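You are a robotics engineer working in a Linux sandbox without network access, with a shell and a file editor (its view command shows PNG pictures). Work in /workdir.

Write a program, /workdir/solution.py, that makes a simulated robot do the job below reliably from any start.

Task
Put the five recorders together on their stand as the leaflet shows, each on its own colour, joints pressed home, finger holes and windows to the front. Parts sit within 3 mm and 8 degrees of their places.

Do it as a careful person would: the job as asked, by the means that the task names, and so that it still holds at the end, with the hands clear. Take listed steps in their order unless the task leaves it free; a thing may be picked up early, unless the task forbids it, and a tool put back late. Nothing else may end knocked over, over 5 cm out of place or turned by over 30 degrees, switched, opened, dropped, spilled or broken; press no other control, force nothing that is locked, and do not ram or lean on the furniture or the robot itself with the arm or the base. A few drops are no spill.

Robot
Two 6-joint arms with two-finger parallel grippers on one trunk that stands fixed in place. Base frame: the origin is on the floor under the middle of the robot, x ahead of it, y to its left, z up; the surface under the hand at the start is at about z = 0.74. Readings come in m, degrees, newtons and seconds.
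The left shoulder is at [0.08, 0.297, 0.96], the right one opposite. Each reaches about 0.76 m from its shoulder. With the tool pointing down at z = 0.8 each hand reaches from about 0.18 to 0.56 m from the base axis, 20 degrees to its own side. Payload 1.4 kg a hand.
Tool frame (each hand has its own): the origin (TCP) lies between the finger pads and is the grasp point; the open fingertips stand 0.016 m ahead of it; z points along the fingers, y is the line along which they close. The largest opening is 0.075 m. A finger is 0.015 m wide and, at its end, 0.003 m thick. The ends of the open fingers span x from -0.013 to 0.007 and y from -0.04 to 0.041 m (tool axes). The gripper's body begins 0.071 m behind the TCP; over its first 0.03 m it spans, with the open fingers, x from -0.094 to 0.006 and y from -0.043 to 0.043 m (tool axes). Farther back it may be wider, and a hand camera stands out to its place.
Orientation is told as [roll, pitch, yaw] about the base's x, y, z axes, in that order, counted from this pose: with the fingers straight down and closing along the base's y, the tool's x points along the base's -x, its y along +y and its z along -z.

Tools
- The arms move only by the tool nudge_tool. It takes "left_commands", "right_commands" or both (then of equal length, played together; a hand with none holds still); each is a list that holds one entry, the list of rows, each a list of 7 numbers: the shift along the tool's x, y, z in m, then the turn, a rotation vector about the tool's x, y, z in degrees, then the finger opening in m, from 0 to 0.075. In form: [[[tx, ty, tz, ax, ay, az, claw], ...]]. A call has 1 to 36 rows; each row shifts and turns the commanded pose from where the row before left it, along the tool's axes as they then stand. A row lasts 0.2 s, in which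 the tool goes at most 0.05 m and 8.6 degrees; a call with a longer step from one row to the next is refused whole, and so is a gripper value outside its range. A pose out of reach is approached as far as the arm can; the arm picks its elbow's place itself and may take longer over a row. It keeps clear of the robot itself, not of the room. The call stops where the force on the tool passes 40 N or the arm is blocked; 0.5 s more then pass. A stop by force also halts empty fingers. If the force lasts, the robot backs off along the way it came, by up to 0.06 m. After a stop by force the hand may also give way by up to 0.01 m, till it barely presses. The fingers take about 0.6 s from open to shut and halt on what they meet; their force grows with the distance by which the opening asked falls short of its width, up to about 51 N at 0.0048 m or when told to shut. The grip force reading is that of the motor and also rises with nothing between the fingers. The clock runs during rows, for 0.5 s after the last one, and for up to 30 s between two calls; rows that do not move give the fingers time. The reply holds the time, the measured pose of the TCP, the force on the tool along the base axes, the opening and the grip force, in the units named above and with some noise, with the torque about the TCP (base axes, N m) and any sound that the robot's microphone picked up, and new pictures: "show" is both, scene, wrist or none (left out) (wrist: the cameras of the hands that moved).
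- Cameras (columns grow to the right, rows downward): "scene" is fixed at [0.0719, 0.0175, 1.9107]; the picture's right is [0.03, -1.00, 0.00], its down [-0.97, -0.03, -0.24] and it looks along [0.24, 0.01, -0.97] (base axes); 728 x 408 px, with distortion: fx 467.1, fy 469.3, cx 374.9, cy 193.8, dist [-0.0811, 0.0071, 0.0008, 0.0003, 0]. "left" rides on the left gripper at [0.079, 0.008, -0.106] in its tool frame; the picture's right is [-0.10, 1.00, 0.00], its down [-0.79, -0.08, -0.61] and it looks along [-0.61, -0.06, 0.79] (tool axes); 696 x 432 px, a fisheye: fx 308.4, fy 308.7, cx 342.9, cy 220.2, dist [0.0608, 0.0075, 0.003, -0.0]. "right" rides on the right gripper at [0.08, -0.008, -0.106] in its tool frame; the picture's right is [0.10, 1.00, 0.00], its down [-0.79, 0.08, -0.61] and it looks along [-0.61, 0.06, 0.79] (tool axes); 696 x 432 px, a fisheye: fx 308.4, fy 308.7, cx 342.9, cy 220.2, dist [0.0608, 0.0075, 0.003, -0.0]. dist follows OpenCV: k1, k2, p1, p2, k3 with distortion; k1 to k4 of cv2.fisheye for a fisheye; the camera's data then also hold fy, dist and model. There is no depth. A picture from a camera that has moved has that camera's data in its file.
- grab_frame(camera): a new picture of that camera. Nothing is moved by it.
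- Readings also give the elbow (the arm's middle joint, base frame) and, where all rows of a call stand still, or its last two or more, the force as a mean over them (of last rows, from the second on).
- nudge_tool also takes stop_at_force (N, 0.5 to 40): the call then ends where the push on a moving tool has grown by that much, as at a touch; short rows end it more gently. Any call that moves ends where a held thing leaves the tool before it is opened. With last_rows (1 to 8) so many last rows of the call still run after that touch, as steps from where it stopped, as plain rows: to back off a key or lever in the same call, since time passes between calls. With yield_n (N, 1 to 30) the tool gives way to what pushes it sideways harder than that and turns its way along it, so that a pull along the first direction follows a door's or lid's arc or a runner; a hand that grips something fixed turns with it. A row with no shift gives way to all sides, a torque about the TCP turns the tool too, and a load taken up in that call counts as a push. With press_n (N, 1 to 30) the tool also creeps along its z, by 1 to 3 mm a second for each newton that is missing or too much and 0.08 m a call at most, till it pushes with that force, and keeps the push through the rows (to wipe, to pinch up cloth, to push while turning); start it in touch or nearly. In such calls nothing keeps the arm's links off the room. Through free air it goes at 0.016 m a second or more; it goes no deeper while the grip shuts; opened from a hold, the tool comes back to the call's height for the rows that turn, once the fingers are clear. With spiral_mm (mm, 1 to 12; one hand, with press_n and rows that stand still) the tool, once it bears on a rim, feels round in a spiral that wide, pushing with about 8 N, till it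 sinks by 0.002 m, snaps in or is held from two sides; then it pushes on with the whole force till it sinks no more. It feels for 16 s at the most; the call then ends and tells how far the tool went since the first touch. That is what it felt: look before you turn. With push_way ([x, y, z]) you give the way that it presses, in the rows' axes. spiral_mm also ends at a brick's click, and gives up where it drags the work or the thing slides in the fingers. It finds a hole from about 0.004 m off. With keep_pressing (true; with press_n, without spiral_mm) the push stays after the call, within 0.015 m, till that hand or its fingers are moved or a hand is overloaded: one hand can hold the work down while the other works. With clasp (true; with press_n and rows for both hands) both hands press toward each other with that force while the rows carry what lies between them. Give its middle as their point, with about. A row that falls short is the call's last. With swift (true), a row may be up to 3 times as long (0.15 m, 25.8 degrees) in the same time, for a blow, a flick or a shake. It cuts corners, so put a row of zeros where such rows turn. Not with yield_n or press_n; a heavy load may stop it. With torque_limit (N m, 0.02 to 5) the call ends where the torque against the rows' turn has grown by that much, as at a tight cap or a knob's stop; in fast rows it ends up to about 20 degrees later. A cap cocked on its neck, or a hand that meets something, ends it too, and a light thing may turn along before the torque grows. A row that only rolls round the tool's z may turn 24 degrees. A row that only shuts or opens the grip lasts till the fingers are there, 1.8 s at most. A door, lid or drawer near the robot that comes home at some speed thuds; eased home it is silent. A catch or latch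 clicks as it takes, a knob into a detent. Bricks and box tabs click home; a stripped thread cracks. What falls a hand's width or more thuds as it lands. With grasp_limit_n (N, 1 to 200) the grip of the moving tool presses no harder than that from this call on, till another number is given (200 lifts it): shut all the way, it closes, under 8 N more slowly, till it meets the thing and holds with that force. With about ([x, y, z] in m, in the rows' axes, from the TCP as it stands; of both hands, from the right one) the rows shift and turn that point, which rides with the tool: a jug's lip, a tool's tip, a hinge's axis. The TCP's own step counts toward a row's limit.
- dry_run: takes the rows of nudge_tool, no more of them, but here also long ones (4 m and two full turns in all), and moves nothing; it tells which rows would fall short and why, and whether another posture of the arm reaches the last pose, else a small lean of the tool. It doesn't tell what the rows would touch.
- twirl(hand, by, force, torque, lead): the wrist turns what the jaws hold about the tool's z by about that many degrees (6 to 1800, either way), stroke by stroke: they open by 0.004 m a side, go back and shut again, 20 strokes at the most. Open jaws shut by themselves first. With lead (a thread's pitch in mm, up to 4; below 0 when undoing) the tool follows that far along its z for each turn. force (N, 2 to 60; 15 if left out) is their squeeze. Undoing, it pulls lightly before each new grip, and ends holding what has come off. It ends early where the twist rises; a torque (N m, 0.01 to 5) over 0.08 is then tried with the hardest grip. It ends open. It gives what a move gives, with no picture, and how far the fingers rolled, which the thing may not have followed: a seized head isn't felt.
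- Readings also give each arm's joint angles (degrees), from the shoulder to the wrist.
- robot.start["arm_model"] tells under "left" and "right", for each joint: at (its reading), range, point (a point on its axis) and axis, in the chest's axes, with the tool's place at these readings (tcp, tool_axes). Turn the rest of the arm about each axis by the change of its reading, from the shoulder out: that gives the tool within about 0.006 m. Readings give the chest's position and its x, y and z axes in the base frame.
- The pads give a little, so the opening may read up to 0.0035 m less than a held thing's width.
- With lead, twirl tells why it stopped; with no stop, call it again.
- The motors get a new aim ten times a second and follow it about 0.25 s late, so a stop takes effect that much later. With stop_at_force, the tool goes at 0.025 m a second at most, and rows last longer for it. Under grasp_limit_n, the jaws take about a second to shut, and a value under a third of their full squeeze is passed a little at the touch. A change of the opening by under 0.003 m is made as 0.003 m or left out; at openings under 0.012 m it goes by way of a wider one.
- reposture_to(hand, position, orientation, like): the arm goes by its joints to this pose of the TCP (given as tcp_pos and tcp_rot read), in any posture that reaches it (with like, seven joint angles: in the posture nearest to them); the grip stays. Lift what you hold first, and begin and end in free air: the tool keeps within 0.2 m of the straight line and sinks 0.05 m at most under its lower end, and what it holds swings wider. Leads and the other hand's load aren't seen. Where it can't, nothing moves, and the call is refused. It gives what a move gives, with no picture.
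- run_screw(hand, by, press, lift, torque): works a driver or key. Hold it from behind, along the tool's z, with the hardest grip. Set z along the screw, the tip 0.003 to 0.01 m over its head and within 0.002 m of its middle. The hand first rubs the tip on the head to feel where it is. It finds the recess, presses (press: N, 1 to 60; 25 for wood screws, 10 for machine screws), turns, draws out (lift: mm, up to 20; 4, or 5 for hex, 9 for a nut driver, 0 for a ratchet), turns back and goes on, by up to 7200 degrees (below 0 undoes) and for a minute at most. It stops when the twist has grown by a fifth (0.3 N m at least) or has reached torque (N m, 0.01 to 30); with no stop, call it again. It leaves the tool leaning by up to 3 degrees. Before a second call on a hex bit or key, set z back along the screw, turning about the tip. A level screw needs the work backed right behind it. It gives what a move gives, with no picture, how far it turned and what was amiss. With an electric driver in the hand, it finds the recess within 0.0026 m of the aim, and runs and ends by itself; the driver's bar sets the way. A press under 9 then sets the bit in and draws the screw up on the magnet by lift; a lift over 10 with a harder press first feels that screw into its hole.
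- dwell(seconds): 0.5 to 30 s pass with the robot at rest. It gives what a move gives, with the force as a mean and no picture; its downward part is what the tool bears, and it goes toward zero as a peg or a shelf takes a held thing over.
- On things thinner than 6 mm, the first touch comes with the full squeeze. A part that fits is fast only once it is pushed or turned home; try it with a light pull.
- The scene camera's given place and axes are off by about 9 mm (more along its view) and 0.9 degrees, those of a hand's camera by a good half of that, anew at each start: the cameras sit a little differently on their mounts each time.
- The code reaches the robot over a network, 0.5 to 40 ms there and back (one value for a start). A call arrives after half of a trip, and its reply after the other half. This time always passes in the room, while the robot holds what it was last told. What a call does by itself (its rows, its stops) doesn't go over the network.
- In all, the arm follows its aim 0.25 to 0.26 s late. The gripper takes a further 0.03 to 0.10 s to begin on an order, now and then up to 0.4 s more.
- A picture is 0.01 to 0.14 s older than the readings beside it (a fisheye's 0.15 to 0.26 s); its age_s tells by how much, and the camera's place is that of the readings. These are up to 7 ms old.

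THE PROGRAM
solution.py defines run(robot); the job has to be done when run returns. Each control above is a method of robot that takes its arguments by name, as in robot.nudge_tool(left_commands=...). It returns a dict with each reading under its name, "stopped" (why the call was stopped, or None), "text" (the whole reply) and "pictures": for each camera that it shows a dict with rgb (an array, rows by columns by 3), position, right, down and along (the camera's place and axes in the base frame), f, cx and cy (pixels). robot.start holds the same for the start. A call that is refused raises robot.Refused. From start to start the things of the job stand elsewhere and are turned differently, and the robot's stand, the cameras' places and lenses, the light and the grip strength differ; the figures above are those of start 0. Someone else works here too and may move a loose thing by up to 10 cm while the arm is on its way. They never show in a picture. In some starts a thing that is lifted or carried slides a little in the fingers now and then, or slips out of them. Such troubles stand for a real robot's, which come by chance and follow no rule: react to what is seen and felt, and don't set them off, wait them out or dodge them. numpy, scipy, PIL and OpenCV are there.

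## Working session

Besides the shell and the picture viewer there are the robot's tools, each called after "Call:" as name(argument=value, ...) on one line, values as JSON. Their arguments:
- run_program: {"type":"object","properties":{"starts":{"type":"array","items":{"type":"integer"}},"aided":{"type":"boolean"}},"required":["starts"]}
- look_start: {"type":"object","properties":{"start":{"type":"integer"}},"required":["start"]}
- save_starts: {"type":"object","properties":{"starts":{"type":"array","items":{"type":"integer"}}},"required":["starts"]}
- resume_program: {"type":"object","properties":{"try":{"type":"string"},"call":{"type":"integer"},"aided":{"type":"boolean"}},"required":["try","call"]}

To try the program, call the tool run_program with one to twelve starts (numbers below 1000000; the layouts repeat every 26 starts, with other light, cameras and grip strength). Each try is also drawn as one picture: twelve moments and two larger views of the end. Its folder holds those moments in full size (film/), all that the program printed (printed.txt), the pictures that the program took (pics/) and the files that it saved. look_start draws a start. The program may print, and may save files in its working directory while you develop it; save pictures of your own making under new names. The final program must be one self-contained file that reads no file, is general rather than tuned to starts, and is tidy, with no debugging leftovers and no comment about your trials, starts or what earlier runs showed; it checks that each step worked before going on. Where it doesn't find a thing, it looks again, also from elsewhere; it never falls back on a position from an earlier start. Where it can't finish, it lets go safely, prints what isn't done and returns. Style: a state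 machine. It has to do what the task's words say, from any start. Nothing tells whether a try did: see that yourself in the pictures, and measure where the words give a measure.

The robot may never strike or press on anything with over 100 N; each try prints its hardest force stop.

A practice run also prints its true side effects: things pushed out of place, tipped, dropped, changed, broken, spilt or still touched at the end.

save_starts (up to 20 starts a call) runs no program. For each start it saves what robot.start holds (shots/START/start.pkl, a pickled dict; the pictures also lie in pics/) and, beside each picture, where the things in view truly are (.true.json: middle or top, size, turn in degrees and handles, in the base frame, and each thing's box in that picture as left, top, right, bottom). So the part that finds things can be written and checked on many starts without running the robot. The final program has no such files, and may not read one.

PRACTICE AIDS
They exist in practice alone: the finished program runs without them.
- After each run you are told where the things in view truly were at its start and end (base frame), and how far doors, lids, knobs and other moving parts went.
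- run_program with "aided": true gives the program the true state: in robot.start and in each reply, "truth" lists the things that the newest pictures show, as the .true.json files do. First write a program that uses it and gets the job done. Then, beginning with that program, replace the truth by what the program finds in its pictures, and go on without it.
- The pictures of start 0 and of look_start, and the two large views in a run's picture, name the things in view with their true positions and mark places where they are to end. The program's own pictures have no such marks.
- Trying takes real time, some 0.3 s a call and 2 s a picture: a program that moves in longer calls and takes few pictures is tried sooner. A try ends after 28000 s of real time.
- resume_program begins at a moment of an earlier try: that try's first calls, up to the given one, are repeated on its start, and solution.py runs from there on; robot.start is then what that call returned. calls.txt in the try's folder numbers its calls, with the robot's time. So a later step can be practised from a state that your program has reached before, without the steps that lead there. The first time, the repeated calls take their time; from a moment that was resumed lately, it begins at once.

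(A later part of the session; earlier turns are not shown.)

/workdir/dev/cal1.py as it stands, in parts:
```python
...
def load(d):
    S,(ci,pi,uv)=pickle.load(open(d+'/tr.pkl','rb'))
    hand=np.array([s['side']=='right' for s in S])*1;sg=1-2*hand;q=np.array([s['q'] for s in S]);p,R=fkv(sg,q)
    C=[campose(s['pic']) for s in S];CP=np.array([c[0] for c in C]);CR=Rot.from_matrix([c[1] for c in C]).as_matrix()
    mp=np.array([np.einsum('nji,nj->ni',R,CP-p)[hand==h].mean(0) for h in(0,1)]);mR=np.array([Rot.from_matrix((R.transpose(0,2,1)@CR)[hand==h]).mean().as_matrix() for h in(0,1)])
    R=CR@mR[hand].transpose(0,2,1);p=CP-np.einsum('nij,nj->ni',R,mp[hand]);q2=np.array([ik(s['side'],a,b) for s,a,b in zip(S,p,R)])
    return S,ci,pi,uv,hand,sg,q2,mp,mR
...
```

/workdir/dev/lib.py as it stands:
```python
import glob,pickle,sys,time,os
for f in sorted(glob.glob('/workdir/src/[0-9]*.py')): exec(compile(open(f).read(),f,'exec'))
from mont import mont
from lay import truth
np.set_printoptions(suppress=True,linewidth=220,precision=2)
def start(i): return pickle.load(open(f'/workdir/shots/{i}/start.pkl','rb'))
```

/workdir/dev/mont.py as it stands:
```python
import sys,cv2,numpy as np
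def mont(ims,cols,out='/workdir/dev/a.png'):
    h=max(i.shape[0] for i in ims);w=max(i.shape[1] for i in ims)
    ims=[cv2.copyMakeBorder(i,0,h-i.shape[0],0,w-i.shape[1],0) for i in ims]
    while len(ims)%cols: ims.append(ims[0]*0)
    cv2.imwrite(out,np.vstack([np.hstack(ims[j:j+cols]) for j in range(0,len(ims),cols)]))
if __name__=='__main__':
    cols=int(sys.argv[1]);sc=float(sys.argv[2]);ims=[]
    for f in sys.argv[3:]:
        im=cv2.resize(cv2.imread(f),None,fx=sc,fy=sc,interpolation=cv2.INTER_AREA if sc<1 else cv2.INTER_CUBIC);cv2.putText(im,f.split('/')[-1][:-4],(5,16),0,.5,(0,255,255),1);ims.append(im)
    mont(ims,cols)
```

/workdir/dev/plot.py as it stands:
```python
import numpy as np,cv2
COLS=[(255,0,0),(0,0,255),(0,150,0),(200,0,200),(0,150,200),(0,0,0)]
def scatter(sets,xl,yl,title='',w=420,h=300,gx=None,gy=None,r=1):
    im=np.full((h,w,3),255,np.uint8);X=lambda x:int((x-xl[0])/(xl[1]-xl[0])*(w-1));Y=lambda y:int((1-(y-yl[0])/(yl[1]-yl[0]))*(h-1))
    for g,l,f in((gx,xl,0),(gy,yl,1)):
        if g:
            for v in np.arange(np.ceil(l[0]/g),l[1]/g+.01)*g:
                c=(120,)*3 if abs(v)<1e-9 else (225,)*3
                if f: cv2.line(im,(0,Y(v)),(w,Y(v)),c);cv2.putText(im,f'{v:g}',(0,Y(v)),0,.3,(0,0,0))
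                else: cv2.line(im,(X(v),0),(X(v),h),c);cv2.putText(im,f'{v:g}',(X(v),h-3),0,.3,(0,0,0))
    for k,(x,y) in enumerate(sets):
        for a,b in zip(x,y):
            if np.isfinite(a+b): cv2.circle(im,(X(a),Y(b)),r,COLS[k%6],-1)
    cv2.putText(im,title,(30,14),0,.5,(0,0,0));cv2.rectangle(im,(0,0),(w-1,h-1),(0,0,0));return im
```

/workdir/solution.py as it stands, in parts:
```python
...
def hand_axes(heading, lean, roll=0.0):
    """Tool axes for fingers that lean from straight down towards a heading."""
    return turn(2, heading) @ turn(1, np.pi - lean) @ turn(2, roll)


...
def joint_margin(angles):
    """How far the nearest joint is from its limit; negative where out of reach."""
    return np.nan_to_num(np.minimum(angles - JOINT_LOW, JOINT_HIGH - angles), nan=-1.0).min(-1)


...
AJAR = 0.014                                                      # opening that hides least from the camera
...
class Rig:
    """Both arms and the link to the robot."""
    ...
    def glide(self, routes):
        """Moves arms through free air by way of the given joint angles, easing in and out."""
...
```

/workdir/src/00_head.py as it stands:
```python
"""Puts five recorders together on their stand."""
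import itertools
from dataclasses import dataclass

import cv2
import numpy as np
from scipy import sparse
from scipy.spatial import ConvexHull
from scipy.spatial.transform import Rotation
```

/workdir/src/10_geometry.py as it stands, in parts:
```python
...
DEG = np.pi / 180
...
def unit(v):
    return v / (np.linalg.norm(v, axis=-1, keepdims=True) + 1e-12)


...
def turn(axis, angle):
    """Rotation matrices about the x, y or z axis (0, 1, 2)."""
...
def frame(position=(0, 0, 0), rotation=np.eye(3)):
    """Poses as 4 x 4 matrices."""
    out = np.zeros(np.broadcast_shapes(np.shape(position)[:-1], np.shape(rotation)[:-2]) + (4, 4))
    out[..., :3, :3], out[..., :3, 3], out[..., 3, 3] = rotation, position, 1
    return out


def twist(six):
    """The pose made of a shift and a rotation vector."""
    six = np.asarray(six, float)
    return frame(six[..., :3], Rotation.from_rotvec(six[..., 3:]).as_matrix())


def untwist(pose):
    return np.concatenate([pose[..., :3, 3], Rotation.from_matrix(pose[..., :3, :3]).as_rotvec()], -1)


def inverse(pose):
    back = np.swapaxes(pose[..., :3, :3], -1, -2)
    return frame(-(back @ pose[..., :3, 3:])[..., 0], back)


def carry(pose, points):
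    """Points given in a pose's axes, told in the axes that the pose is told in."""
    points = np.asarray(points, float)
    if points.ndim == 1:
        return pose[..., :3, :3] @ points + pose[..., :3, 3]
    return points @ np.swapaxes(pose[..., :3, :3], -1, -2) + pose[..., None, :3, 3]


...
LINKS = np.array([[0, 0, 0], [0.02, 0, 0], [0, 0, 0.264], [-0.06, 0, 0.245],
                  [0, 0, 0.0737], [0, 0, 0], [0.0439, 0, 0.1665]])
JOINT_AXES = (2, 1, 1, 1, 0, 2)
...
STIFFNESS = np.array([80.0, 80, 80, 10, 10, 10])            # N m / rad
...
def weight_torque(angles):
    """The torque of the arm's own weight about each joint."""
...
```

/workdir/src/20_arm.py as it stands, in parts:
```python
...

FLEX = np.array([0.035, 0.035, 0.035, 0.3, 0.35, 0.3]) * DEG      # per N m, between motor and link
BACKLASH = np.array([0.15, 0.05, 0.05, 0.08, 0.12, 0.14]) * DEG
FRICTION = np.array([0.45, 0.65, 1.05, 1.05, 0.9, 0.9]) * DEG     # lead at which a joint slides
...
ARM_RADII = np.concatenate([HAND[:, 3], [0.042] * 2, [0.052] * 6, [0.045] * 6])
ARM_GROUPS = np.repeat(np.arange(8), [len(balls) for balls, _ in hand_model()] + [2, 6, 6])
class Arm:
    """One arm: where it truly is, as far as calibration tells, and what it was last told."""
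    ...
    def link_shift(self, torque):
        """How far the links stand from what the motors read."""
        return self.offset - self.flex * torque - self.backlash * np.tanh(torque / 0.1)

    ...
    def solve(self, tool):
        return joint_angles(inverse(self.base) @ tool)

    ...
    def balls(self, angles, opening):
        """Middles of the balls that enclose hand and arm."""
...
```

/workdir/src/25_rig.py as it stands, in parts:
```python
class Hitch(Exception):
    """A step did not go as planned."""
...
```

View /workdir/dev/a.png

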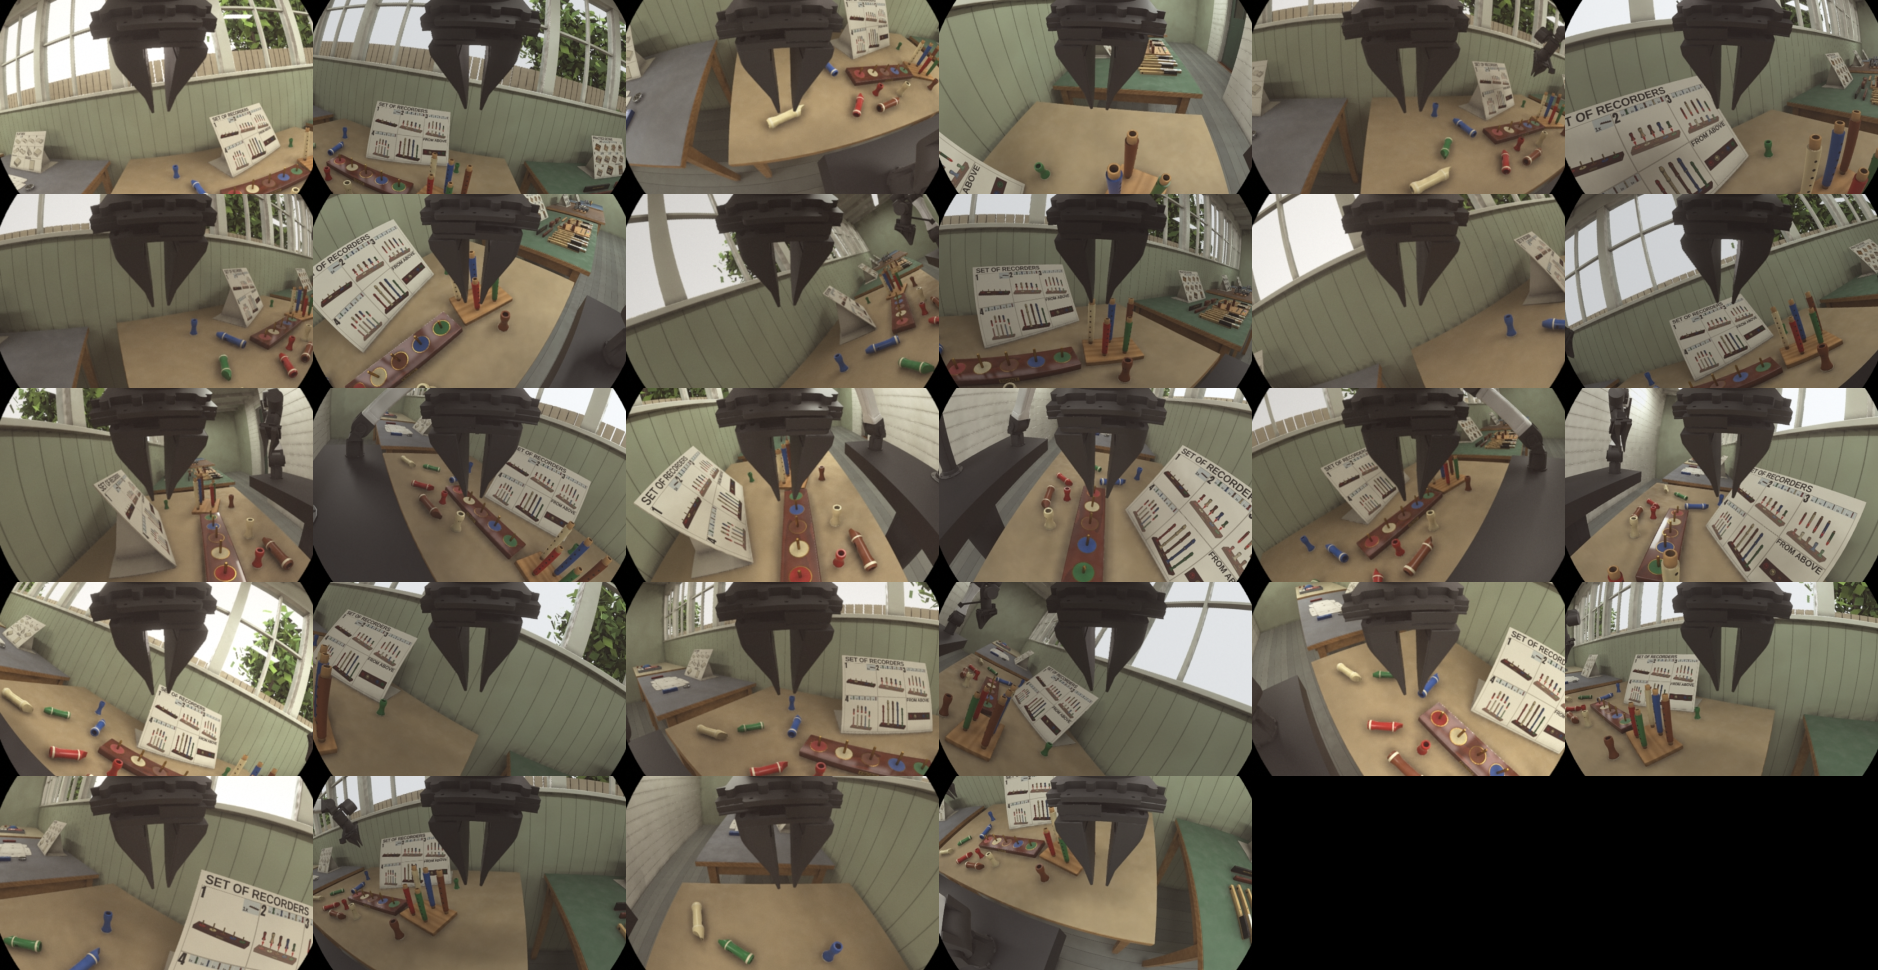

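```bash
cd /workdir/src; cat > 30_view.py <<'E'


# --------------------------------------------------------------------- views

def fisheye(points, lens):
    """Pixels of points given in the camera's axes."""
    off = np.hypot(points[..., 0], points[..., 1]) + 1e-12
    angle = np.arctan2(off, points[..., 2])
    square = angle * angle
    scale = angle * (1 + square * (lens[..., 4] + square * (lens[..., 5] + square * lens[..., 6]))) / off
    return points[..., :2] * scale[..., None] * lens[..., :2] + lens[..., 2:4]


def sight_lines(pixels, lens):
    flat = (pixels - lens[..., 2:4]) / lens[..., :2]
    angle = bent = np.linalg.norm(flat, axis=-1)
    for _ in range(10):
        angle = bent / (1 + angle ** 2 * (lens[..., 4] + angle ** 2 * (lens[..., 5] + angle ** 2 * lens[..., 6])))
    return np.concatenate([unit(flat) * np.sin(angle)[..., None], np.cos(angle)[..., None]], -1)


def sample(image, pixels):
    """An image's values between its pixels."""
    flat = pixels.astype(np.float32).reshape(-1, 2)
    padded = np.vstack([flat, np.zeros((1024 - len(flat) % 1024, 2), np.float32)]).reshape(-1, 1024, 2)
    values = cv2.remap(image, padded, None, cv2.INTER_LINEAR, borderMode=cv2.BORDER_REPLICATE)
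    return values.reshape((-1,) + image.shape[2:])[:len(flat)].reshape(pixels.shape[:-1] + image.shape[2:])


class View:
    """A hand camera's picture, with where the camera was and what the robot itself hid from it."""

    def __init__(self, rgb, arm, arms):
        self.rgb, self.arm = rgb, arm
        self.states = {each: (each.reading, each.torque, each.width) for each in arms}
        self.place()

    def place(self, pose=None):
        angles = {arm: reading + arm.link_shift(torque) for arm, (reading, torque, _) in self.states.items()}
        self.pose = self.arm.pose(angles[self.arm]) @ self.arm.mount if pose is None else pose
        self.eye, self.lens = self.pose[:3, 3], self.arm.lens
        self.free = np.zeros(self.rgb.shape[:2], np.float32)      # how far each pixel sees past the robot
        cv2.circle(self.free, self.lens[2:4].astype(int).tolist(), int(1.1 * self.lens[0]), 9.0, -1)
        rim = turn(2, np.arange(8) * np.pi / 4)[..., 0]
        covers = []
        for arm, (_, _, width) in self.states.items():
            middles = carry(inverse(self.pose), arm.balls(angles[arm], width))
            across = unit(np.cross(middles, X))
            edges = middles[:, None] + (ARM_RADII + 0.0015)[:, None, None] * (
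                rim[:, :1] * across[:, None] + rim[:, 1:2] * np.cross(unit(middles), across)[:, None])
            ahead = (unit(middles)[:, 2] > 0.1) & ((ARM_GROUPS < 4) | (arm is not self.arm))
            for group in np.unique(ARM_GROUPS[ahead]):
                own = ahead & (ARM_GROUPS == group)
                hull = cv2.convexHull(fisheye(edges[own], self.lens).round().astype(np.int32).reshape(-1, 2))
                covers.append((np.linalg.norm(middles[own], axis=1).min() - 0.01, hull))
        for depth, hull in sorted(covers, key=lambda cover: -cover[0]):
            cv2.fillConvexPoly(self.free, hull, float(depth))
        self.free[:3] = self.free[-3:] = self.free[:, :3] = self.free[:, -3:] = 0

    def pixels(self, points):
        return fisheye((points - self.eye) @ self.pose[:3, :3], self.lens)

    def sees(self, points, pixels=None):
        pixels = self.pixels(points) if pixels is None else pixels
        return sample(self.free, pixels.round()) > np.linalg.norm(points - self.eye, axis=-1)
E
cat > 35_calibration.py <<'E'


# --------------------------------------------------------------- calibration

def match_features(views):
    """Spots seen in three views or more, as arrays of view number, spot number and pixel."""
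    sift = cv2.SIFT_create(1200, contrastThreshold=0.012)
    pixels, looks = [], []
    for view in views:
        grey = cv2.cvtColor(view.rgb, cv2.COLOR_RGB2GRAY)
        mask = cv2.erode((view.free > 5).astype(np.uint8), np.ones((15, 15)))
        spots, look = sift.detectAndCompute(grey, mask)
        look = look if spots else np.zeros((0, 128))
        pixels.append(np.reshape([spot.pt for spot in spots], (-1, 2)) - 0.25)
        looks.append(np.sqrt(look / look.sum(1, keepdims=True)))
    first = np.cumsum([0] + [len(each) for each in pixels])
    apart = np.array([[np.linalg.norm(a.eye - b.eye) + 0.25 * np.linalg.norm(a.pose[:3, 2] - b.pose[:3, 2])
                       for b in views] for a in views])
    links = [np.zeros((0, 2), int)]
    for i, j in sorted({(min(i, j), max(i, j)) for i, row in enumerate(apart) for j in np.argsort(row)[1:13]}):
        if min(len(looks[i]), len(looks[j])) < 20:
            continue
        unlike = 1 - looks[i] @ looks[j].T
        best, two = unlike.argmin(1), np.partition(unlike, 1, axis=1)
        here = np.flatnonzero((two[:, 0] < 0.55 * two[:, 1]) & (unlike.argmin(0)[best] == np.arange(len(best))))
        if len(here) < 18:
            continue
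        a, b = sight_lines(pixels[i][here], views[i].lens), sight_lines(pixels[j][best[here]], views[j].lens)
        agree = cv2.findEssentialMat(a[:, :2] / a[:, 2:], b[:, :2] / b[:, 2:], np.eye(3), cv2.RANSAC, 0.999, 0.004)[1]
        if agree is not None and agree.sum() >= 16:
            links.append(np.column_stack([first[i] + here, first[j] + best[here]])[agree.ravel() > 0])
    links = np.vstack(links)
    graph = sparse.coo_matrix((np.ones(len(links)), links.T), shape=(first[-1], first[-1]))
    spot = connected_components(graph, directed=False)[1]
    seen_in = np.repeat(np.arange(len(views)), np.diff(first))
    counts = sparse.coo_matrix((np.ones(len(spot)), (spot, seen_in))).toarray()
    keep = ((counts.sum(1) >= 3) & (counts.max(1) == 1))[spot]
    return seen_in[keep], np.unique(spot[keep], return_inverse=True)[1], np.vstack(pixels)[keep]


def blocks(values, columns, count):
    """A sparse matrix with one block in each row of blocks."""
    return sparse.bsr_matrix((values, columns, np.arange(len(columns) + 1)),
                             shape=(values.shape[1] * len(columns), values.shape[2] * count)).tocsr()


def sums(values, index):
    out = np.zeros((index.max() + 1,) + values.shape[1:])
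    np.add.at(out, index, values)
    return out


def bundle_adjust(cameras, spread, seen_in, spot, pixels):
    """The values, of zero mean and a known spread, for which cameras(values) best explain the matched spots."""
    values = np.zeros(len(spread))
    poses, lenses = cameras(values)
    lines = (poses[seen_in, :3, :3] @ sight_lines(pixels, lenses[seen_in])[..., None])
    across = 1.001 * np.eye(3) - lines * lines.transpose(0, 2, 1)
    points = np.linalg.solve(sums(across, spot), sums(across @ (poses[seen_in, :3, 3:] + 0.7 * lines), spot))[..., 0]
    for step in range(22):
        poses, lenses = cameras(values)
        if step % 4 == 0:
            moved = [cameras(values + nudge) for nudge in 1e-6 * np.eye(len(values))]
            by_value = np.array([np.hstack([untwist(inverse(poses) @ pose), lens - lenses]).ravel()
                                 for pose, lens in moved]).T / 1e-6
        back, lens = inverse(poses)[seen_in], lenses[seen_in]
        local = (back[:, :3, :3] @ points[spot, :, None])[..., 0] + back[:, :3, 3]
        shown = fisheye(local, lens)
        miss = np.linalg.norm(shown - pixels, axis=1)
        weight = 2.5 / np.hypot(1, miss / max(0.6, 30 * 0.6 ** step))[:, None, None]
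        by_local = weight * np.stack([fisheye(local + n, lens) - shown for n in 1e-6 * np.eye(3)], -1) / 1e-6
        by_lens = weight * np.stack([fisheye(local, lens + n) - shown for n in np.eye(7)], -1)
        by_point = by_local @ back[:, :3, :3]
        by_camera = blocks(np.concatenate([-by_local, np.cross(by_local, local[:, None]), by_lens], 2),
                           seen_in, len(poses))
        away = points - poses[:, :3, 3].mean(0)
        away /= (away ** 2).sum(1, keepdims=True)
        damping = 1e-6 * np.eye(3) + max(0.003, 30 * 0.4 ** step) * away[:, :, None] * away[:, None]
        slack = blocks(np.linalg.inv(sums(by_point.transpose(0, 2, 1) @ by_point, spot) + damping),
                       np.arange(len(points)), len(points))
        by_point, gaps = blocks(by_point, spot, len(points)), ((shown - pixels) * weight[:, 0]).ravel()
        tie, pull = by_camera.T @ by_point, by_point.T @ gaps
        normal = by_value.T @ (by_camera.T @ by_camera - tie @ slack @ tie.T).toarray() @ by_value
        change = -np.linalg.solve(normal + np.diag(spread ** -2.0),
                                  by_value.T @ (by_camera.T @ gaps - tie @ (slack @ pull)) + values / spread ** 2)
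        points = points - (slack @ (pull + tie.T @ (by_value @ change))).reshape(-1, 3)
        values = values + change
    return values, points[sums(miss, spot) < 0.8 * np.bincount(spot)], np.median(miss)


def calibrate(arms, views):
    """Finds how arms and cameras truly stand from what they saw; returns points in the room."""
    side = np.array([arms.index(view.arm) for view in views])
    readings, torques = (np.array([view.states[view.arm][k] for view in views]) for k in (0, 1))
    given = [(arm.base, arm.offset, arm.mount, arm.flex, arm.backlash, arm.lens) for arm in arms]
    arm_spread = np.r_[[0.004] * 3, [0.01] * 3, [0.04] * 6, [0.006] * 3, [0.01] * 3, 0.3 * FLEX, 0.4 * BACKLASH,
                       [4.0] * 4, 0.01, 0.002, 0.001]

    def cameras(values):
        poses, slips = np.zeros((len(views), 4, 4)), values[2 * len(arm_spread):].reshape(-1, 6)
        for k, (arm, (base, offset, mount, flex, backlash, lens)) in enumerate(zip(arms, given)):
            own = np.split(values[k * len(arm_spread):][:len(arm_spread)], [6, 12, 18, 24, 30])
            arm.base, arm.offset, arm.mount = base @ twist(own[0]), offset + own[1], mount @ twist(own[2])
            arm.flex, arm.backlash, arm.lens = flex + own[3], backlash + own[4], lens + own[5]
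            poses[side == k] = arm.pose((readings + arm.link_shift(torques) + slips)[side == k]) @ arm.mount
        return poses, np.array([arm.lens for arm in arms])[side]

    matches = match_features(views)
    if len(matches[0]) < 300:
        raise Hitch("the pictures have too little in common")
    values, points, miss = bundle_adjust(cameras, np.r_[arm_spread, arm_spread, [0.05 * DEG] * readings.size], *matches)
    for view, pose in zip(views, cameras(values)[0]):
        view.place(pose)
    if miss > 1.0:
        raise Hitch("the pictures don't agree")
    return points
E
sed -i 's/from scipy.spatial import ConvexHull/from scipy.sparse.csgraph import connected_components/' 00_head.py
cd ../dev; cat >> lib.py <<'E'
TOURS={int(d.split('start')[-1]):d for d in sorted(glob.glob('/workdir/runs/01[45]_start*'))}
def tour(i):
    V,st=pickle.load(open(TOURS[i]+'/tour.pkl','rb'));arms=[Arm(k,st) for k in('left','right')];views=[]
    for rgb,side,states in V:
        v=View.__new__(View);v.rgb=rgb;v.arm=arms[side=='right'];v.states=dict(zip(arms,states));v.place();views.append(v)
    return arms,views
def caltour(i):
    arms,views=tour(i);d=pickle.load(open(TOURS[i]+'/cal.pkl','rb'))
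    for a,x in zip(arms,d[0]): a.__dict__.update(x)
    for v,p in zip(views,d[1]): v.place(p)
    return arms,views,d[2]
E
cat > t_cal.py <<'E'
import lib
from lib import *
ba=lib.bundle_adjust
def spy(c,s,*m):
    t=time.time();r=ba(c,s,*m);spy.r=r;print('obs',len(m[0]),'min/view',np.sort(np.bincount(m[0]))[:4],'miss %.2f'%r[2],'slip',np.degrees(r[0][74:].reshape(-1,6).std(0)),'t %.1f'%(time.time()-t),end=' ');return r
lib.bundle_adjust=spy
for i in map(int,sys.argv[1:]):
    arms,views=tour(i);t=time.time();print(i,end=' ');P=calibrate(arms,views);print('T %.1f'%(time.time()-t))
    for k,a in enumerate(arms):
        v=spy.r[0][37*k:];print('   ',v[:6]*([1e3]*3+[57.3]*3),(a.flex/FLEX).round(1),(a.backlash/BACKLASH).round(1),v[30:34].round(1))
    pickle.dump(([a.__dict__ for a in arms],[v.pose for v in views],P),open(TOURS[i]+'/cal.pkl','wb'))
E
export OMP_NUM_THREADS=1; python3 t_cal.py 0 1 4 6 9 11 > a.txt 2>&1 & python3 t_cal.py 13 18 20 21 22 24 > b.txt 2>&1; wait; cat a.txt b.txt
```

```text
0 obs 4321 min/view [ 0  0 30 46] miss 0.22 slip [0.03 0.02 0.02 0.02 0.03 0.04] t 1.2 T 5.0
    [0.35 1.18 0.13 0.07 0.1  0.05] [1.  1.3 1.2 0.6 1.  0.9] [1.3 1.3 1.  0.8 0.8 0.5] [ 0.3 -0.2 -1.8 -0.2]
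    [-0.35 -1.18 -0.13 -0.09 -0.1   0.03] [1.1 1.5 0.9 0.5 0.9 0.9] [1.1 1.4 1.  0.7 0.6 0.2] [ 0.8  0.4 -1.5  0.3]
1 obs 4401 min/view [ 0  4  4 12] miss 0.22 slip [0.03 0.03 0.03 0.03 0.04 0.04] t 1.2 T 5.0
    [-0.32  3.05  2.26 -0.15  0.03 -0.01] [1.  1.5 1.1 0.6 0.9 0.9] [1.2 1.5 1.  0.9 1.2 0.4] [ 0.5  0.5 -2.2 -0.7]
    [ 0.32 -3.05 -2.26 -0.34 -0.03 -0.06] [0.9 1.6 1.  0.7 0.7 0.9] [1.  1.5 1.  0.9 0.9 0.7] [ 0.5  0.1 -1.1 -0.8]
4 obs 4134 min/view [ 0 27 39 56] miss 0.22 slip [0.04 0.03 0.03 0.03 0.03 0.04] t 1.2 T 5.4
    [-0.64 -0.01  0.38  0.15  0.5  -0.06] [1.  1.5 1.2 0.7 0.9 0.8] [1.1 1.5 1.  0.8 0.8 0.5] [ 0.7  0.6 -2.7 -0.6]
    [ 0.64  0.01 -0.38 -0.23 -0.5  -0.08] [1.1 1.6 0.9 0.9 0.8 0.8] [1.  1.5 1.  0.8 0.9 0.5] [ 0.7  0.6 -1.5 -0.7]
6 obs 4058 min/view [ 0  0 10 48] miss 0.26 slip [0.09 0.05 0.05 0.05 0.06 0.07] t 1.1 T 4.8
    [-1.74 -2.21  2.02 -0.48 -0.01 -0.22] [1.1 1.4 1.4 1.  0.7 0.9] [1.4 1.1 1.  1.  1.3 0.4] [ 1.1  0.6 -0.1 -0.1]
    [ 1.74  2.21 -2.02  0.05  0.01 -0.15] [1.  1.4 1.2 0.7 0.6 0.9] [1.1 1.7 1.  1.3 1.3 0.6] [1.  0.8 0.1 0.4]
9 obs 4456 min/view [ 0  0 39 44] miss 0.22 slip [0.02 0.03 0.03 0.02 0.03 0.03] t 1.2 T 4.7
    [ 0.71  1.09 -0.84  0.12 -0.01  0.07] [1.1 1.5 1.2 0.8 0.9 0.9] [1.3 1.5 1.  0.9 1.  0.6] [ 0.9  0.4 -1.1  0.1]
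    [-0.71 -1.09  0.84  0.06  0.01  0.08] [1.  1.5 0.9 0.7 1.1 0.7] [1.  1.3 1.  0.7 0.8 0.4] [ 0.9  0.7 -1.  -0.5]
11 obs 4679 min/view [ 0  0  7 15] miss 0.24 slip [0.04 0.03 0.04 0.03 0.04 0.04] t 1.3 T 4.7
    [ 0.43 -2.39  0.18 -0.14  0.12  0.02] [1.1 1.5 1.1 0.9 1.  0.9] [1.  1.6 1.  0.8 0.9 0.2] [ 0.2 -0.1 -2.6 -0.4]
    [-0.43  2.39 -0.18  0.1  -0.12  0.07] [1.  1.4 0.9 0.7 0.8 1. ] [1.  1.5 1.  0.6 0.7 0.5] [ 0.2 -0.3 -0.8 -0.8]
13 obs 3510 min/view [ 0  8 22 35] miss 0.21 slip [0.04 0.03 0.03 0.03 0.04 0.05] t 1.0 T 5.0
    [ 0.66 -0.67  0.02  0.01  0.22  0.06] [1.  1.5 1.3 0.7 0.9 0.9] [1.2 1.6 1.  0.8 1.3 0.5] [ 0.8  0.7 -3.2  0.7]
    [-0.66  0.67 -0.02 -0.01 -0.22  0.08] [1.  1.5 1.1 0.7 0.8 0.9] [0.9 1.4 1.  0.9 1.  0.1] [ 0.2 -0.  -0.8 -1.6]
18 obs 4319 min/view [ 0  0 30 34] miss 0.23 slip [0.03 0.03 0.03 0.02 0.03 0.03] t 1.2 T 5.0
    [ 0.3   1.27 -1.05  0.24 -0.18  0.05] [1.  1.5 1.1 0.6 1.  0.9] [1.  1.4 1.  0.7 0.9 0.5] [ 0.8  0.4 -1.4  0.3]
    [-0.3  -1.27  1.05 -0.01  0.18  0.02] [1.  1.5 0.8 0.6 0.9 0.9] [1.1 1.4 1.  1.  0.9 0.5] [ 1.1  0.5 -1.4 -1.2]
20 obs 4173 min/view [ 0  0 23 25] miss 0.21 slip [0.05 0.04 0.04 0.03 0.03 0.04] t 1.1 T 4.7
    [-0.48 -2.27  0.39  0.09 -0.47 -0.04] [1.  1.5 1.1 0.7 1.  0.9] [1.1 1.6 1.  0.9 0.7 0.4] [ 0.8  0.5 -2.6 -0.6]
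    [ 0.48  2.27 -0.39 -0.17  0.47 -0.06] [1.  1.8 1.  0.7 0.5 0.9] [0.9 1.7 1.  0.9 1.2 0.5] [ 0.7  0.5 -1.4 -0.3]
21 obs 3899 min/view [ 0 23 43 54] miss 0.23 slip [0.03 0.03 0.03 0.02 0.03 0.02] t 1.1 T 5.5
    [-0.22 -0.75  1.16  0.04  0.21  0.  ] [1.  1.5 1.  0.7 0.8 0.9] [1.4 1.6 1.  0.8 0.8 0.4] [-0.1 -0.5 -1.3 -1.1]
    [ 0.22  0.75 -1.16 -0.29 -0.21 -0.05] [1.  1.5 1.  0.6 1.  0.9] [1.2 1.4 1.  0.5 0.5 0.5] [ 0.3  0.  -1.  -1. ]
22 obs 3726 min/view [ 0  9 17 28] miss 0.21 slip [0.02 0.03 0.03 0.02 0.02 0.02] t 1.1 T 5.1
    [ 0.24 -1.9  -0.4   0.09 -0.2   0.02] [1.  1.5 1.1 0.7 1.  0.9] [1.2 1.5 1.  0.8 0.9 0.7] [ 0.9  0.6 -1.6  0.2]
    [-0.24  1.9   0.4  -0.01  0.2   0.03] [1.  1.4 1.  0.8 0.9 0.9] [1.1 1.6 1.  0.7 0.8 0.6] [ 0.7  0.1 -1.5  0.3]
24 obs 4116 min/view [ 0  8 20 30] miss 0.27 slip [0.09 0.07 0.07 0.09 0.09 0.04] t 1.1 T 4.9
    [ 0.52  1.69 -1.09  0.23  0.26  0.04] [1.1 1.7 0.9 0.1 0.9 0.9] [1.6 1.5 1.  1.  1.8 0.4] [ 1.   0.7 -3.9 -1.9]
    [-0.52 -1.69  1.09  0.01 -0.26  0.07] [1.  1.4 1.1 0.6 0.9 0.9] [0.9 1.4 1.  0.9 0.9 0.7] [ 0.4  0.2  0.  -1.2]
```

```bash
cd /workdir/dev; sed -i 's/FLEX = np.array(\[0.035, 0.035, 0.035, 0.3, 0.35, 0.3\])/FLEX = np.array([0.04, 0.053, 0.038, 0.21, 0.3, 0.25])/; s/BACKLASH = np.array(\[0.15, 0.05, 0.05, 0.08, 0.12, 0.14\])/BACKLASH = np.array([0.17, 0.08, 0.05, 0.06, 0.11, 0.06])/' ../src/20_arm.py; cat > t_cal2.py <<'E'
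import lib
from lib import *
for i in map(int,sys.argv[1:]):
    arms,views=tour(i);m=match_features(views)
    side=np.array([arms.index(v.arm) for v in views]);q,tq=(np.array([v.states[v.arm][k] for v in views]) for k in(0,1))
    def cams(x):
        V=x[:2*97].reshape(2,-1);T=V[:,:90].reshape(2,15,6)[side];a=q+T[:,1]-(FLEX+T[:,3])*tq-(BACKLASH+T[:,4])*np.tanh(tq/.1)+x[194:].reshape(-1,6)+T[:,5]*q+T[:,6]*np.sin(q)+T[:,7]*np.cos(q)+T[:,14]*weight_torque(q)
        P=np.array([A.base for A in arms])[side]@twist(T[:,0])
        for j in range(6): P=P@frame(LINKS[j])@twist(T[:,8+j])@frame(rotation=turn(JOINT_AXES[j],a[:,j]))
        return P@frame(LINKS[6])@np.array([A.mount for A in arms])[side]@twist(T[:,2]),(arms[0].lens+V[:,90:])[side]
    for name in('base','scale','sin','len','tilt','grav'):
        e=1e-7;u=lambda n,s:s if name==n else e
        s=np.r_[[.004]*3,[.01]*3,[.04]*6,[.006]*3,[.01]*3,.15*FLEX,.2*BACKLASH,[u('scale',.01)]*6,[u('sin',.01)]*12,([u('len',.002)]*3+[u('tilt',.01)]*3)*6,FLEX*u('grav',.5),[4.]*4,.01,.002,.001]
        x,P,miss=bundle_adjust(cams,np.r_[s,s,[.05*DEG]*q.size],*m);print(i,name,'%.3f'%miss,np.degrees(x[194:].std()).round(3),end=' | ')
        if name=='tilt': print(np.degrees(x[:194].reshape(2,-1)[:,48:84].reshape(2,6,6)[...,3:]).reshape(2,-1).round(1))
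    print()
E
export OMP_NUM_THREADS=1; python3 t_cal2.py 6 22 > a.txt 2>&1 & python3 t_cal2.py 24 20 > b.txt 2>&1; wait; cat a.txt b.txt
```

```text
6 base 0.256 0.064 | 6 scale 0.259 0.058 | 6 sin 0.259 0.051 | 6 len 0.256 0.057 | 6 tilt 0.252 0.05 | [[-0.2 -0.  -0.2  0.2 -0.  -0.3 -0.3 -0.  -0.2  0.1 -0.2  0.1 -0.2  0.5  0.1 -0.2 -0.1  0.2]
 [-0.1  0.  -0.1  0.3 -0.  -0.3 -0.1 -0.   0.3  0.3  0.2  0.   0.   0.3 -0.1  0.  -0.1  0.2]]
6 grav 0.259 0.062 | 
22 base 0.208 0.025 | 22 scale 0.206 0.02 | 22 sin 0.206 0.016 | 22 len 0.208 0.022 | 22 tilt 0.206 0.02 | [[ 0.1 -0.1  0.  -0.2  0.   0.1 -0.   0.  -0.1 -0.3  0.   0.1  0.   0.2  0.1  0.   0.   0.1]
 [ 0.   0.1  0.   0.1 -0.   0.2 -0.  -0.  -0.1 -0.1 -0.   0.   0.1  0.5  0.2  0.1 -0.1 -0.3]]
22 grav 0.208 0.024 | 
24 base 0.268 0.077 | 24 scale 0.263 0.075 | 24 sin 0.259 0.073 | 24 len 0.260 0.076 | 24 tilt 0.261 0.067 | [[ 0.2  0.2 -0.  -0.7 -0.   1.1  0.1 -0.1 -0.2 -0.1  0.3  0.  -0.1  0.4 -0.1 -0.1 -0.1 -0. ]
 [-0.  -0.2  0.  -0.   0.   0.2 -0.  -0.1  0.1  0.   0.1 -0.1 -0.   0.3  0.1 -0.  -0.   0.2]]
24 grav 0.265 0.075 | 
20 base 0.214 0.04 | 20 scale 0.213 0.036 | 20 sin 0.211 0.031 | 20 len 0.214 0.036 | 20 tilt 0.213 0.035 | [[ 0.1 -0.3 -0.  -0.   0.  -0.4 -0.1 -0.   0.  -0.1  0.1 -0.  -0.1  0.5 -0.1 -0.1  0.   0.2]
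 [-0.1  0.3 -0.1  0.2 -0.  -0.   0.  -0.   0.2  0.3  0.2 -0.1 -0.1  0.8 -0.2 -0.1 -0.  -0.1]]
20 grav 0.214 0.039 | 
```

```bash
cd /workdir/dev; cat > t_cal3.py <<'E'
import lib
from lib import *
ba=lib.bundle_adjust
def spy(c,s,*m):
    s=s.copy();s[74:]*=3;r=ba(c,s,*m);spy.r=r;spy.m=m;return r
lib.bundle_adjust=spy
for i in (24,6):
    arms,views=tour(i);P=calibrate(arms,views);sl=np.degrees(spy.r[0][74:].reshape(-1,6));n=np.bincount(spy.m[0]);print(i,spy.r[2],np.degrees([a.offset for a in arms]).ravel())
    for k in range(14):
        print(*[f"{n[j]:4d} {sl[j]} {np.degrees(views[j].states[views[j].arm][1]/STIFFNESS)[[0,4]]}" for j in(2*k,2*k+1)],sep=' | ')
E
python3 t_cal3.py
```

```text
24 0.23883934133648926 [ 0.37  0.43 -2.43  6.77 -1.84 -0.94  0.85  0.17 -1.09  2.35 -0.37  3.47]
 230 [ 0.36 -0.26 -0.19 -0.   -0.44  0.07] [0.42 1.35] |  175 [ 0.05 -0.09 -0.12 -0.08 -0.02 -0.02] [ 0.   -1.45]
   8 [-0.13  0.07  0.13  0.18  0.11  0.14] [ 0.53 -0.99] |    0 [0. 0. 0. 0. 0. 0.] [0.37 2.08]
 131 [-0.2  -0.04  0.16  0.08 -0.01  0.06] [0.46 2.56] |  147 [ 0.01 -0.16  0.03  0.09 -0.13 -0.01] [0.22 2.58]
 162 [-0.22 -0.01 -0.03  0.11  0.09 -0.01] [-0.55  2.89] |  171 [-0.05  0.05  0.02 -0.01  0.01  0.02] [ 0.29 -0.77]
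 132 [-0.01 -0.06 -0.25 -0.27  0.17 -0.35] [-0.57  3.69] |  238 [-0.07  0.08 -0.02 -0.03  0.05  0.01] [0.26 3.28]
 198 [-0.22 -0.07  0.11  0.19 -0.1   0.03] [-0.55 -0.17] |  222 [ 0.15  0.04 -0.04 -0.01  0.06 -0.09] [0.17 3.65]
 191 [ 0.28 -0.49  0.33  0.67 -0.11  0.08] [-0.28  3.04] |  125 [-0.01 -0.06  0.08  0.07 -0.04 -0.05] [-0.34  0.02]
 187 [-0.08  0.3  -0.09 -0.21  0.02  0.06] [-0.29  0.08] |  140 [-0.   -0.03  0.02  0.07  0.04  0.09] [-0.37 -1.98]
 244 [ 0.24  0.42  0.08 -0.29  0.33  0.03] [-0.64 -2.11] |   34 [ 0.01  0.03 -0.   -0.02 -0.04  0.05] [-0.03 -3.13]
 212 [ 0.08  0.12  0.11  0.21 -0.02 -0.25] [-0.48 -3.61] |   33 [-0.05 -0.06 -0.05 -0.04  0.    0.01] [-0.2   0.39]
 283 [ 0.18  0.02  0.08 -0.2  -0.08  0.17] [ 0.57 -1.33] |   30 [-0.04  0.16  0.05 -0.05  0.01  0.01] [-0.34 -4.18]
 296 [-0.2   0.08 -0.15 -0.13  0.06 -0.08] [0.61 0.53] |   82 [ 0.01 -0.03  0.01  0.05  0.01  0.04] [-0.43 -0.8 ]
 275 [-0.04  0.06 -0.21 -0.27 -0.1   0.06] [ 0.48 -2.1 ] |   92 [ 0.02  0.01  0.02  0.07 -0.    0.  ] [-0.53 -0.57]
  20 [-0.06 -0.13 -0.09 -0.03  0.06 -0.  ] [ 0.53 -0.02] |   58 [-0.01  0.05 -0.01 -0.1   0.06 -0.05] [0.25 1.06]
6 0.24878933584087515 [-3.66 -0.09 -0.48 -3.41 -4.06  3.55 -2.41 -0.09 -0.3   3.84  0.58  2.68]
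 208 [-0.13 -0.02  0.05  0.01 -0.13  0.29] [0.33 1.39] |  213 [-0.15 -0.15 -0.15 -0.09  0.15  0.03] [-0.27 -1.19]
  10 [ 0.    0.03  0.04  0.   -0.13  0.04] [ 0.19 -1.07] |    0 [0. 0. 0. 0. 0. 0.] [0.49 1.92]
  97 [-0.    0.13  0.01  0.08  0.08 -0.03] [0.47 2.77] |  197 [-0.06 -0.08  0.05  0.05 -0.13  0.11] [0.13 1.77]
 126 [-0.04 -0.02  0.03  0.07  0.08  0.03] [-0.29  3.37] |  127 [-0.01  0.06 -0.01 -0.04  0.01  0.  ] [ 0.38 -0.39]
  60 [ 0.19  0.06  0.   -0.01  0.04 -0.03] [-0.49  3.81] |  247 [-0.08  0.04  0.08 -0.02 -0.04 -0.01] [0.2  3.05]
 114 [-0.04 -0.03 -0.06 -0.01  0.   -0.17] [-0.51 -0.39] |  221 [ 0.16  0.1   0.03  0.02  0.15 -0.14] [0.07 3.23]
 128 [ 0.33  0.29 -0.03 -0.22 -0.08 -0.06] [-0.27  2.93] |  148 [ 0.02  0.06  0.04  0.07 -0.07 -0.02] [-0.28  0.36]
 157 [-0.12 -0.09  0.05 -0.    0.08 -0.05] [-0.23 -0.01] |  210 [-0.03  0.06 -0.09 -0.1  -0.07 -0.02] [-0.33 -1.88]
 266 [-0.1  -0.05 -0.   -0.12  0.07 -0.09] [-0.47 -1.87] |  142 [ 0.18 -0.06  0.12  0.17 -0.12 -0.14] [-0.15 -2.85]
 195 [-0.18 -0.01 -0.17 -0.1  -0.11  0.19] [-0.36 -3.37] |  120 [ 0.02  0.06  0.03 -0.01  0.07  0.06] [-0.05  0.17]
 216 [-0.14 -0.14 -0.03  0.08  0.13 -0.  ] [ 0.69 -1.15] |   69 [-0.1  -0.1  -0.12 -0.08 -0.1   0.1 ] [-0.24 -3.5 ]
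 280 [ 0.14  0.03  0.01  0.03 -0.01 -0.05] [0.31 0.45] |  117 [ 0.03  0.01  0.02  0.04  0.07 -0.01] [-0.28 -1.16]
 213 [ 0.07 -0.19  0.1   0.18 -0.02 -0.04] [ 0.25 -2.31] |  129 [-0.02  0.04  0.03  0.03  0.03 -0.01] [-0.19 -0.69]
   0 [0. 0. 0. 0. 0. 0.] [ 0.23 -0.25] |   48 [ 0.03 -0.04 -0.03 -0.02  0.06  0.06] [0.73 0.99]
```

```bash
cd /workdir/dev; cat > exp10.py <<'E'
import pickle,time
def run(robot):
    rig=Rig(robot);views=[];rng=np.random.default_rng(0)
    for k in range(70):
        routes={}
        for A in rig.arms:
            A.opening=AJAR
            while 1:
                x,y,z=rng.uniform([.2,.12,1.0],[.55,.6,1.25]);h=np.arctan2(-y,.85-x)+rng.uniform(-.6,.6)
                q=A.solve(frame((x,y*A.sign,z),hand_axes(h*A.sign,rng.uniform(.1,1.),rng.uniform(-.6,.6))))
                if joint_margin(q)<8*DEG: continue
                B=A.balls(np.linspace(A.angles,q,12)[3:],AJAR)
                if (B[...,2]-ARM_RADII)[:,:-6].min()>.96 and (B[...,1]*A.sign-ARM_RADII).min()>.05 and (B[...,0]+ARM_RADII).max()<.6: break
            routes[A]=[q]
        try: rig.glide(routes)
        except Hitch as e: print(k,e)
        views+=rig.look(*rig.arms)
    pickle.dump(([(v.rgb,v.arm.side,list(v.states.values())) for v in views],robot.start),open('tour.pkl','wb'))
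E
cat ../src/[0-3]*.py exp10.py > ../solution.py
```

```text
(no output)
```

Call:
run_program(starts=[24], aided=true)

```text
start 24: the program ran to its end; ended at 256 s after 140 calls; force stops 0; side effects: none; picture: runs/016_start24/film.png
truly, at the start (base frame, m): red recorder foot middle [0.316, 0.19, 0.765], turned 114.0 degrees; cream recorder foot middle [0.423, -0.57, 0.773], turned -13.0 degrees; brown recorder foot middle [0.428, -0.412, 0.773], turned -154.0 degrees; blue recorder foot middle [0.587, 0.284, 0.773], turned -29.0 degrees; green recorder foot middle [0.409, -0.062, 0.765], turned -173.0 degrees; red recorder body middle [0.5, -0.324, 0.817], turned -76.0 degrees; red recorder head middle [0.385, 0.117, 0.753], turned 161.0 degrees; cream recorder body middle [0.569, -0.29, 0.835], turned -113.0 degrees; cream recorder head middle [0.468, 0.262, 0.755], turned -102.0 degrees; brown recorder body middle [0.573, -0.42, 0.835], turned -68.0 degrees; brown recorder head middle [0.584, 0.207, 0.755], turned -93.0 degrees; blue recorder body middle [0.571, -0.355, 0.835], turned -98.0 degrees; blue recorder head middle [0.428, 0.471, 0.755], turned 32.0 degrees; green recorder body middle [0.502, -0.39, 0.817], turned -60.0 degrees; green recorder head middle [0.322, -0.025, 0.753], turned -112.0 degrees; drying board middle [0.536, -0.356, 0.762], turned -88.0 degrees
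truly, at the end (base frame, m): red recorder foot middle [0.316, 0.19, 0.765], turned 114.0 degrees; cream recorder foot middle [0.423, -0.57, 0.773], turned -13.0 degrees; brown recorder foot middle [0.428, -0.412, 0.773], turned -154.0 degrees; blue recorder foot middle [0.587, 0.284, 0.773], turned -29.0 degrees; green recorder foot middle [0.409, -0.062, 0.765], turned -173.0 degrees; red recorder body middle [0.5, -0.324, 0.817], turned -76.0 degrees; red recorder head middle [0.385, 0.117, 0.753], turned 161.0 degrees; cream recorder body middle [0.569, -0.29, 0.835], turned -113.0 degrees; cream recorder head middle [0.468, 0.262, 0.755], turned -102.0 degrees; brown recorder body middle [0.573, -0.42, 0.835], turned -68.0 degrees; brown recorder head middle [0.584, 0.207, 0.755], turned -93.0 degrees; blue recorder body middle [0.571, -0.355, 0.835], turned -98.0 degrees; blue recorder head middle [0.428, 0.471, 0.755], turned 32.0 degrees; green recorder body middle [0.502, -0.39, 0.817], turned -60.0 degrees; green recorder head middle [0.322, -0.025, 0.753], turned -112.0 degrees; drying board middle [0.536, -0.356, 0.762], turned -88.0 degrees
```

```bash
cd /workdir/dev; cat > t_cal4.py <<'E'
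import lib
from lib import *
from plot import *
TOURS[124]='/workdir/runs/016_start24'
ba=lib.bundle_adjust
def spy(c,s,*m):
    s=s.copy();s[74:]*=10;r=ba(c,s,*m);spy.r=r;spy.m=m;return r
lib.bundle_adjust=spy
arms,views=tour(124);P=calibrate(arms,views);sl=np.degrees(spy.r[0][74:].reshape(-1,6));n=np.bincount(spy.m[0]);print(spy.r[2],np.degrees([a.offset for a in arms]).ravel())
q,tq=(np.array([v.states[v.arm][k] for v in views]) for k in(0,1))
pickle.dump((q,tq,np.array([v.pose for v in views]),n,[a.__dict__ for a in arms]),open('dense24.pkl','wb'))
ims=[scatter([(np.degrees(q[h::2,j]),sl[h::2,j]) for h in(0,1)],np.degrees([q[:,j].min(),q[:,j].max()]),(-1,1),str(j),gx=20,gy=.2,w=600,h=350,r=3) for j in range(6)];mont(ims,3)
E
python3 t_cal4.py
```

```text
0.2659802564845299 [-0.    0.48 -1.65  6.07 -1.87 -1.01  0.    0.35 -0.42  1.6  -0.3   3.67]
```

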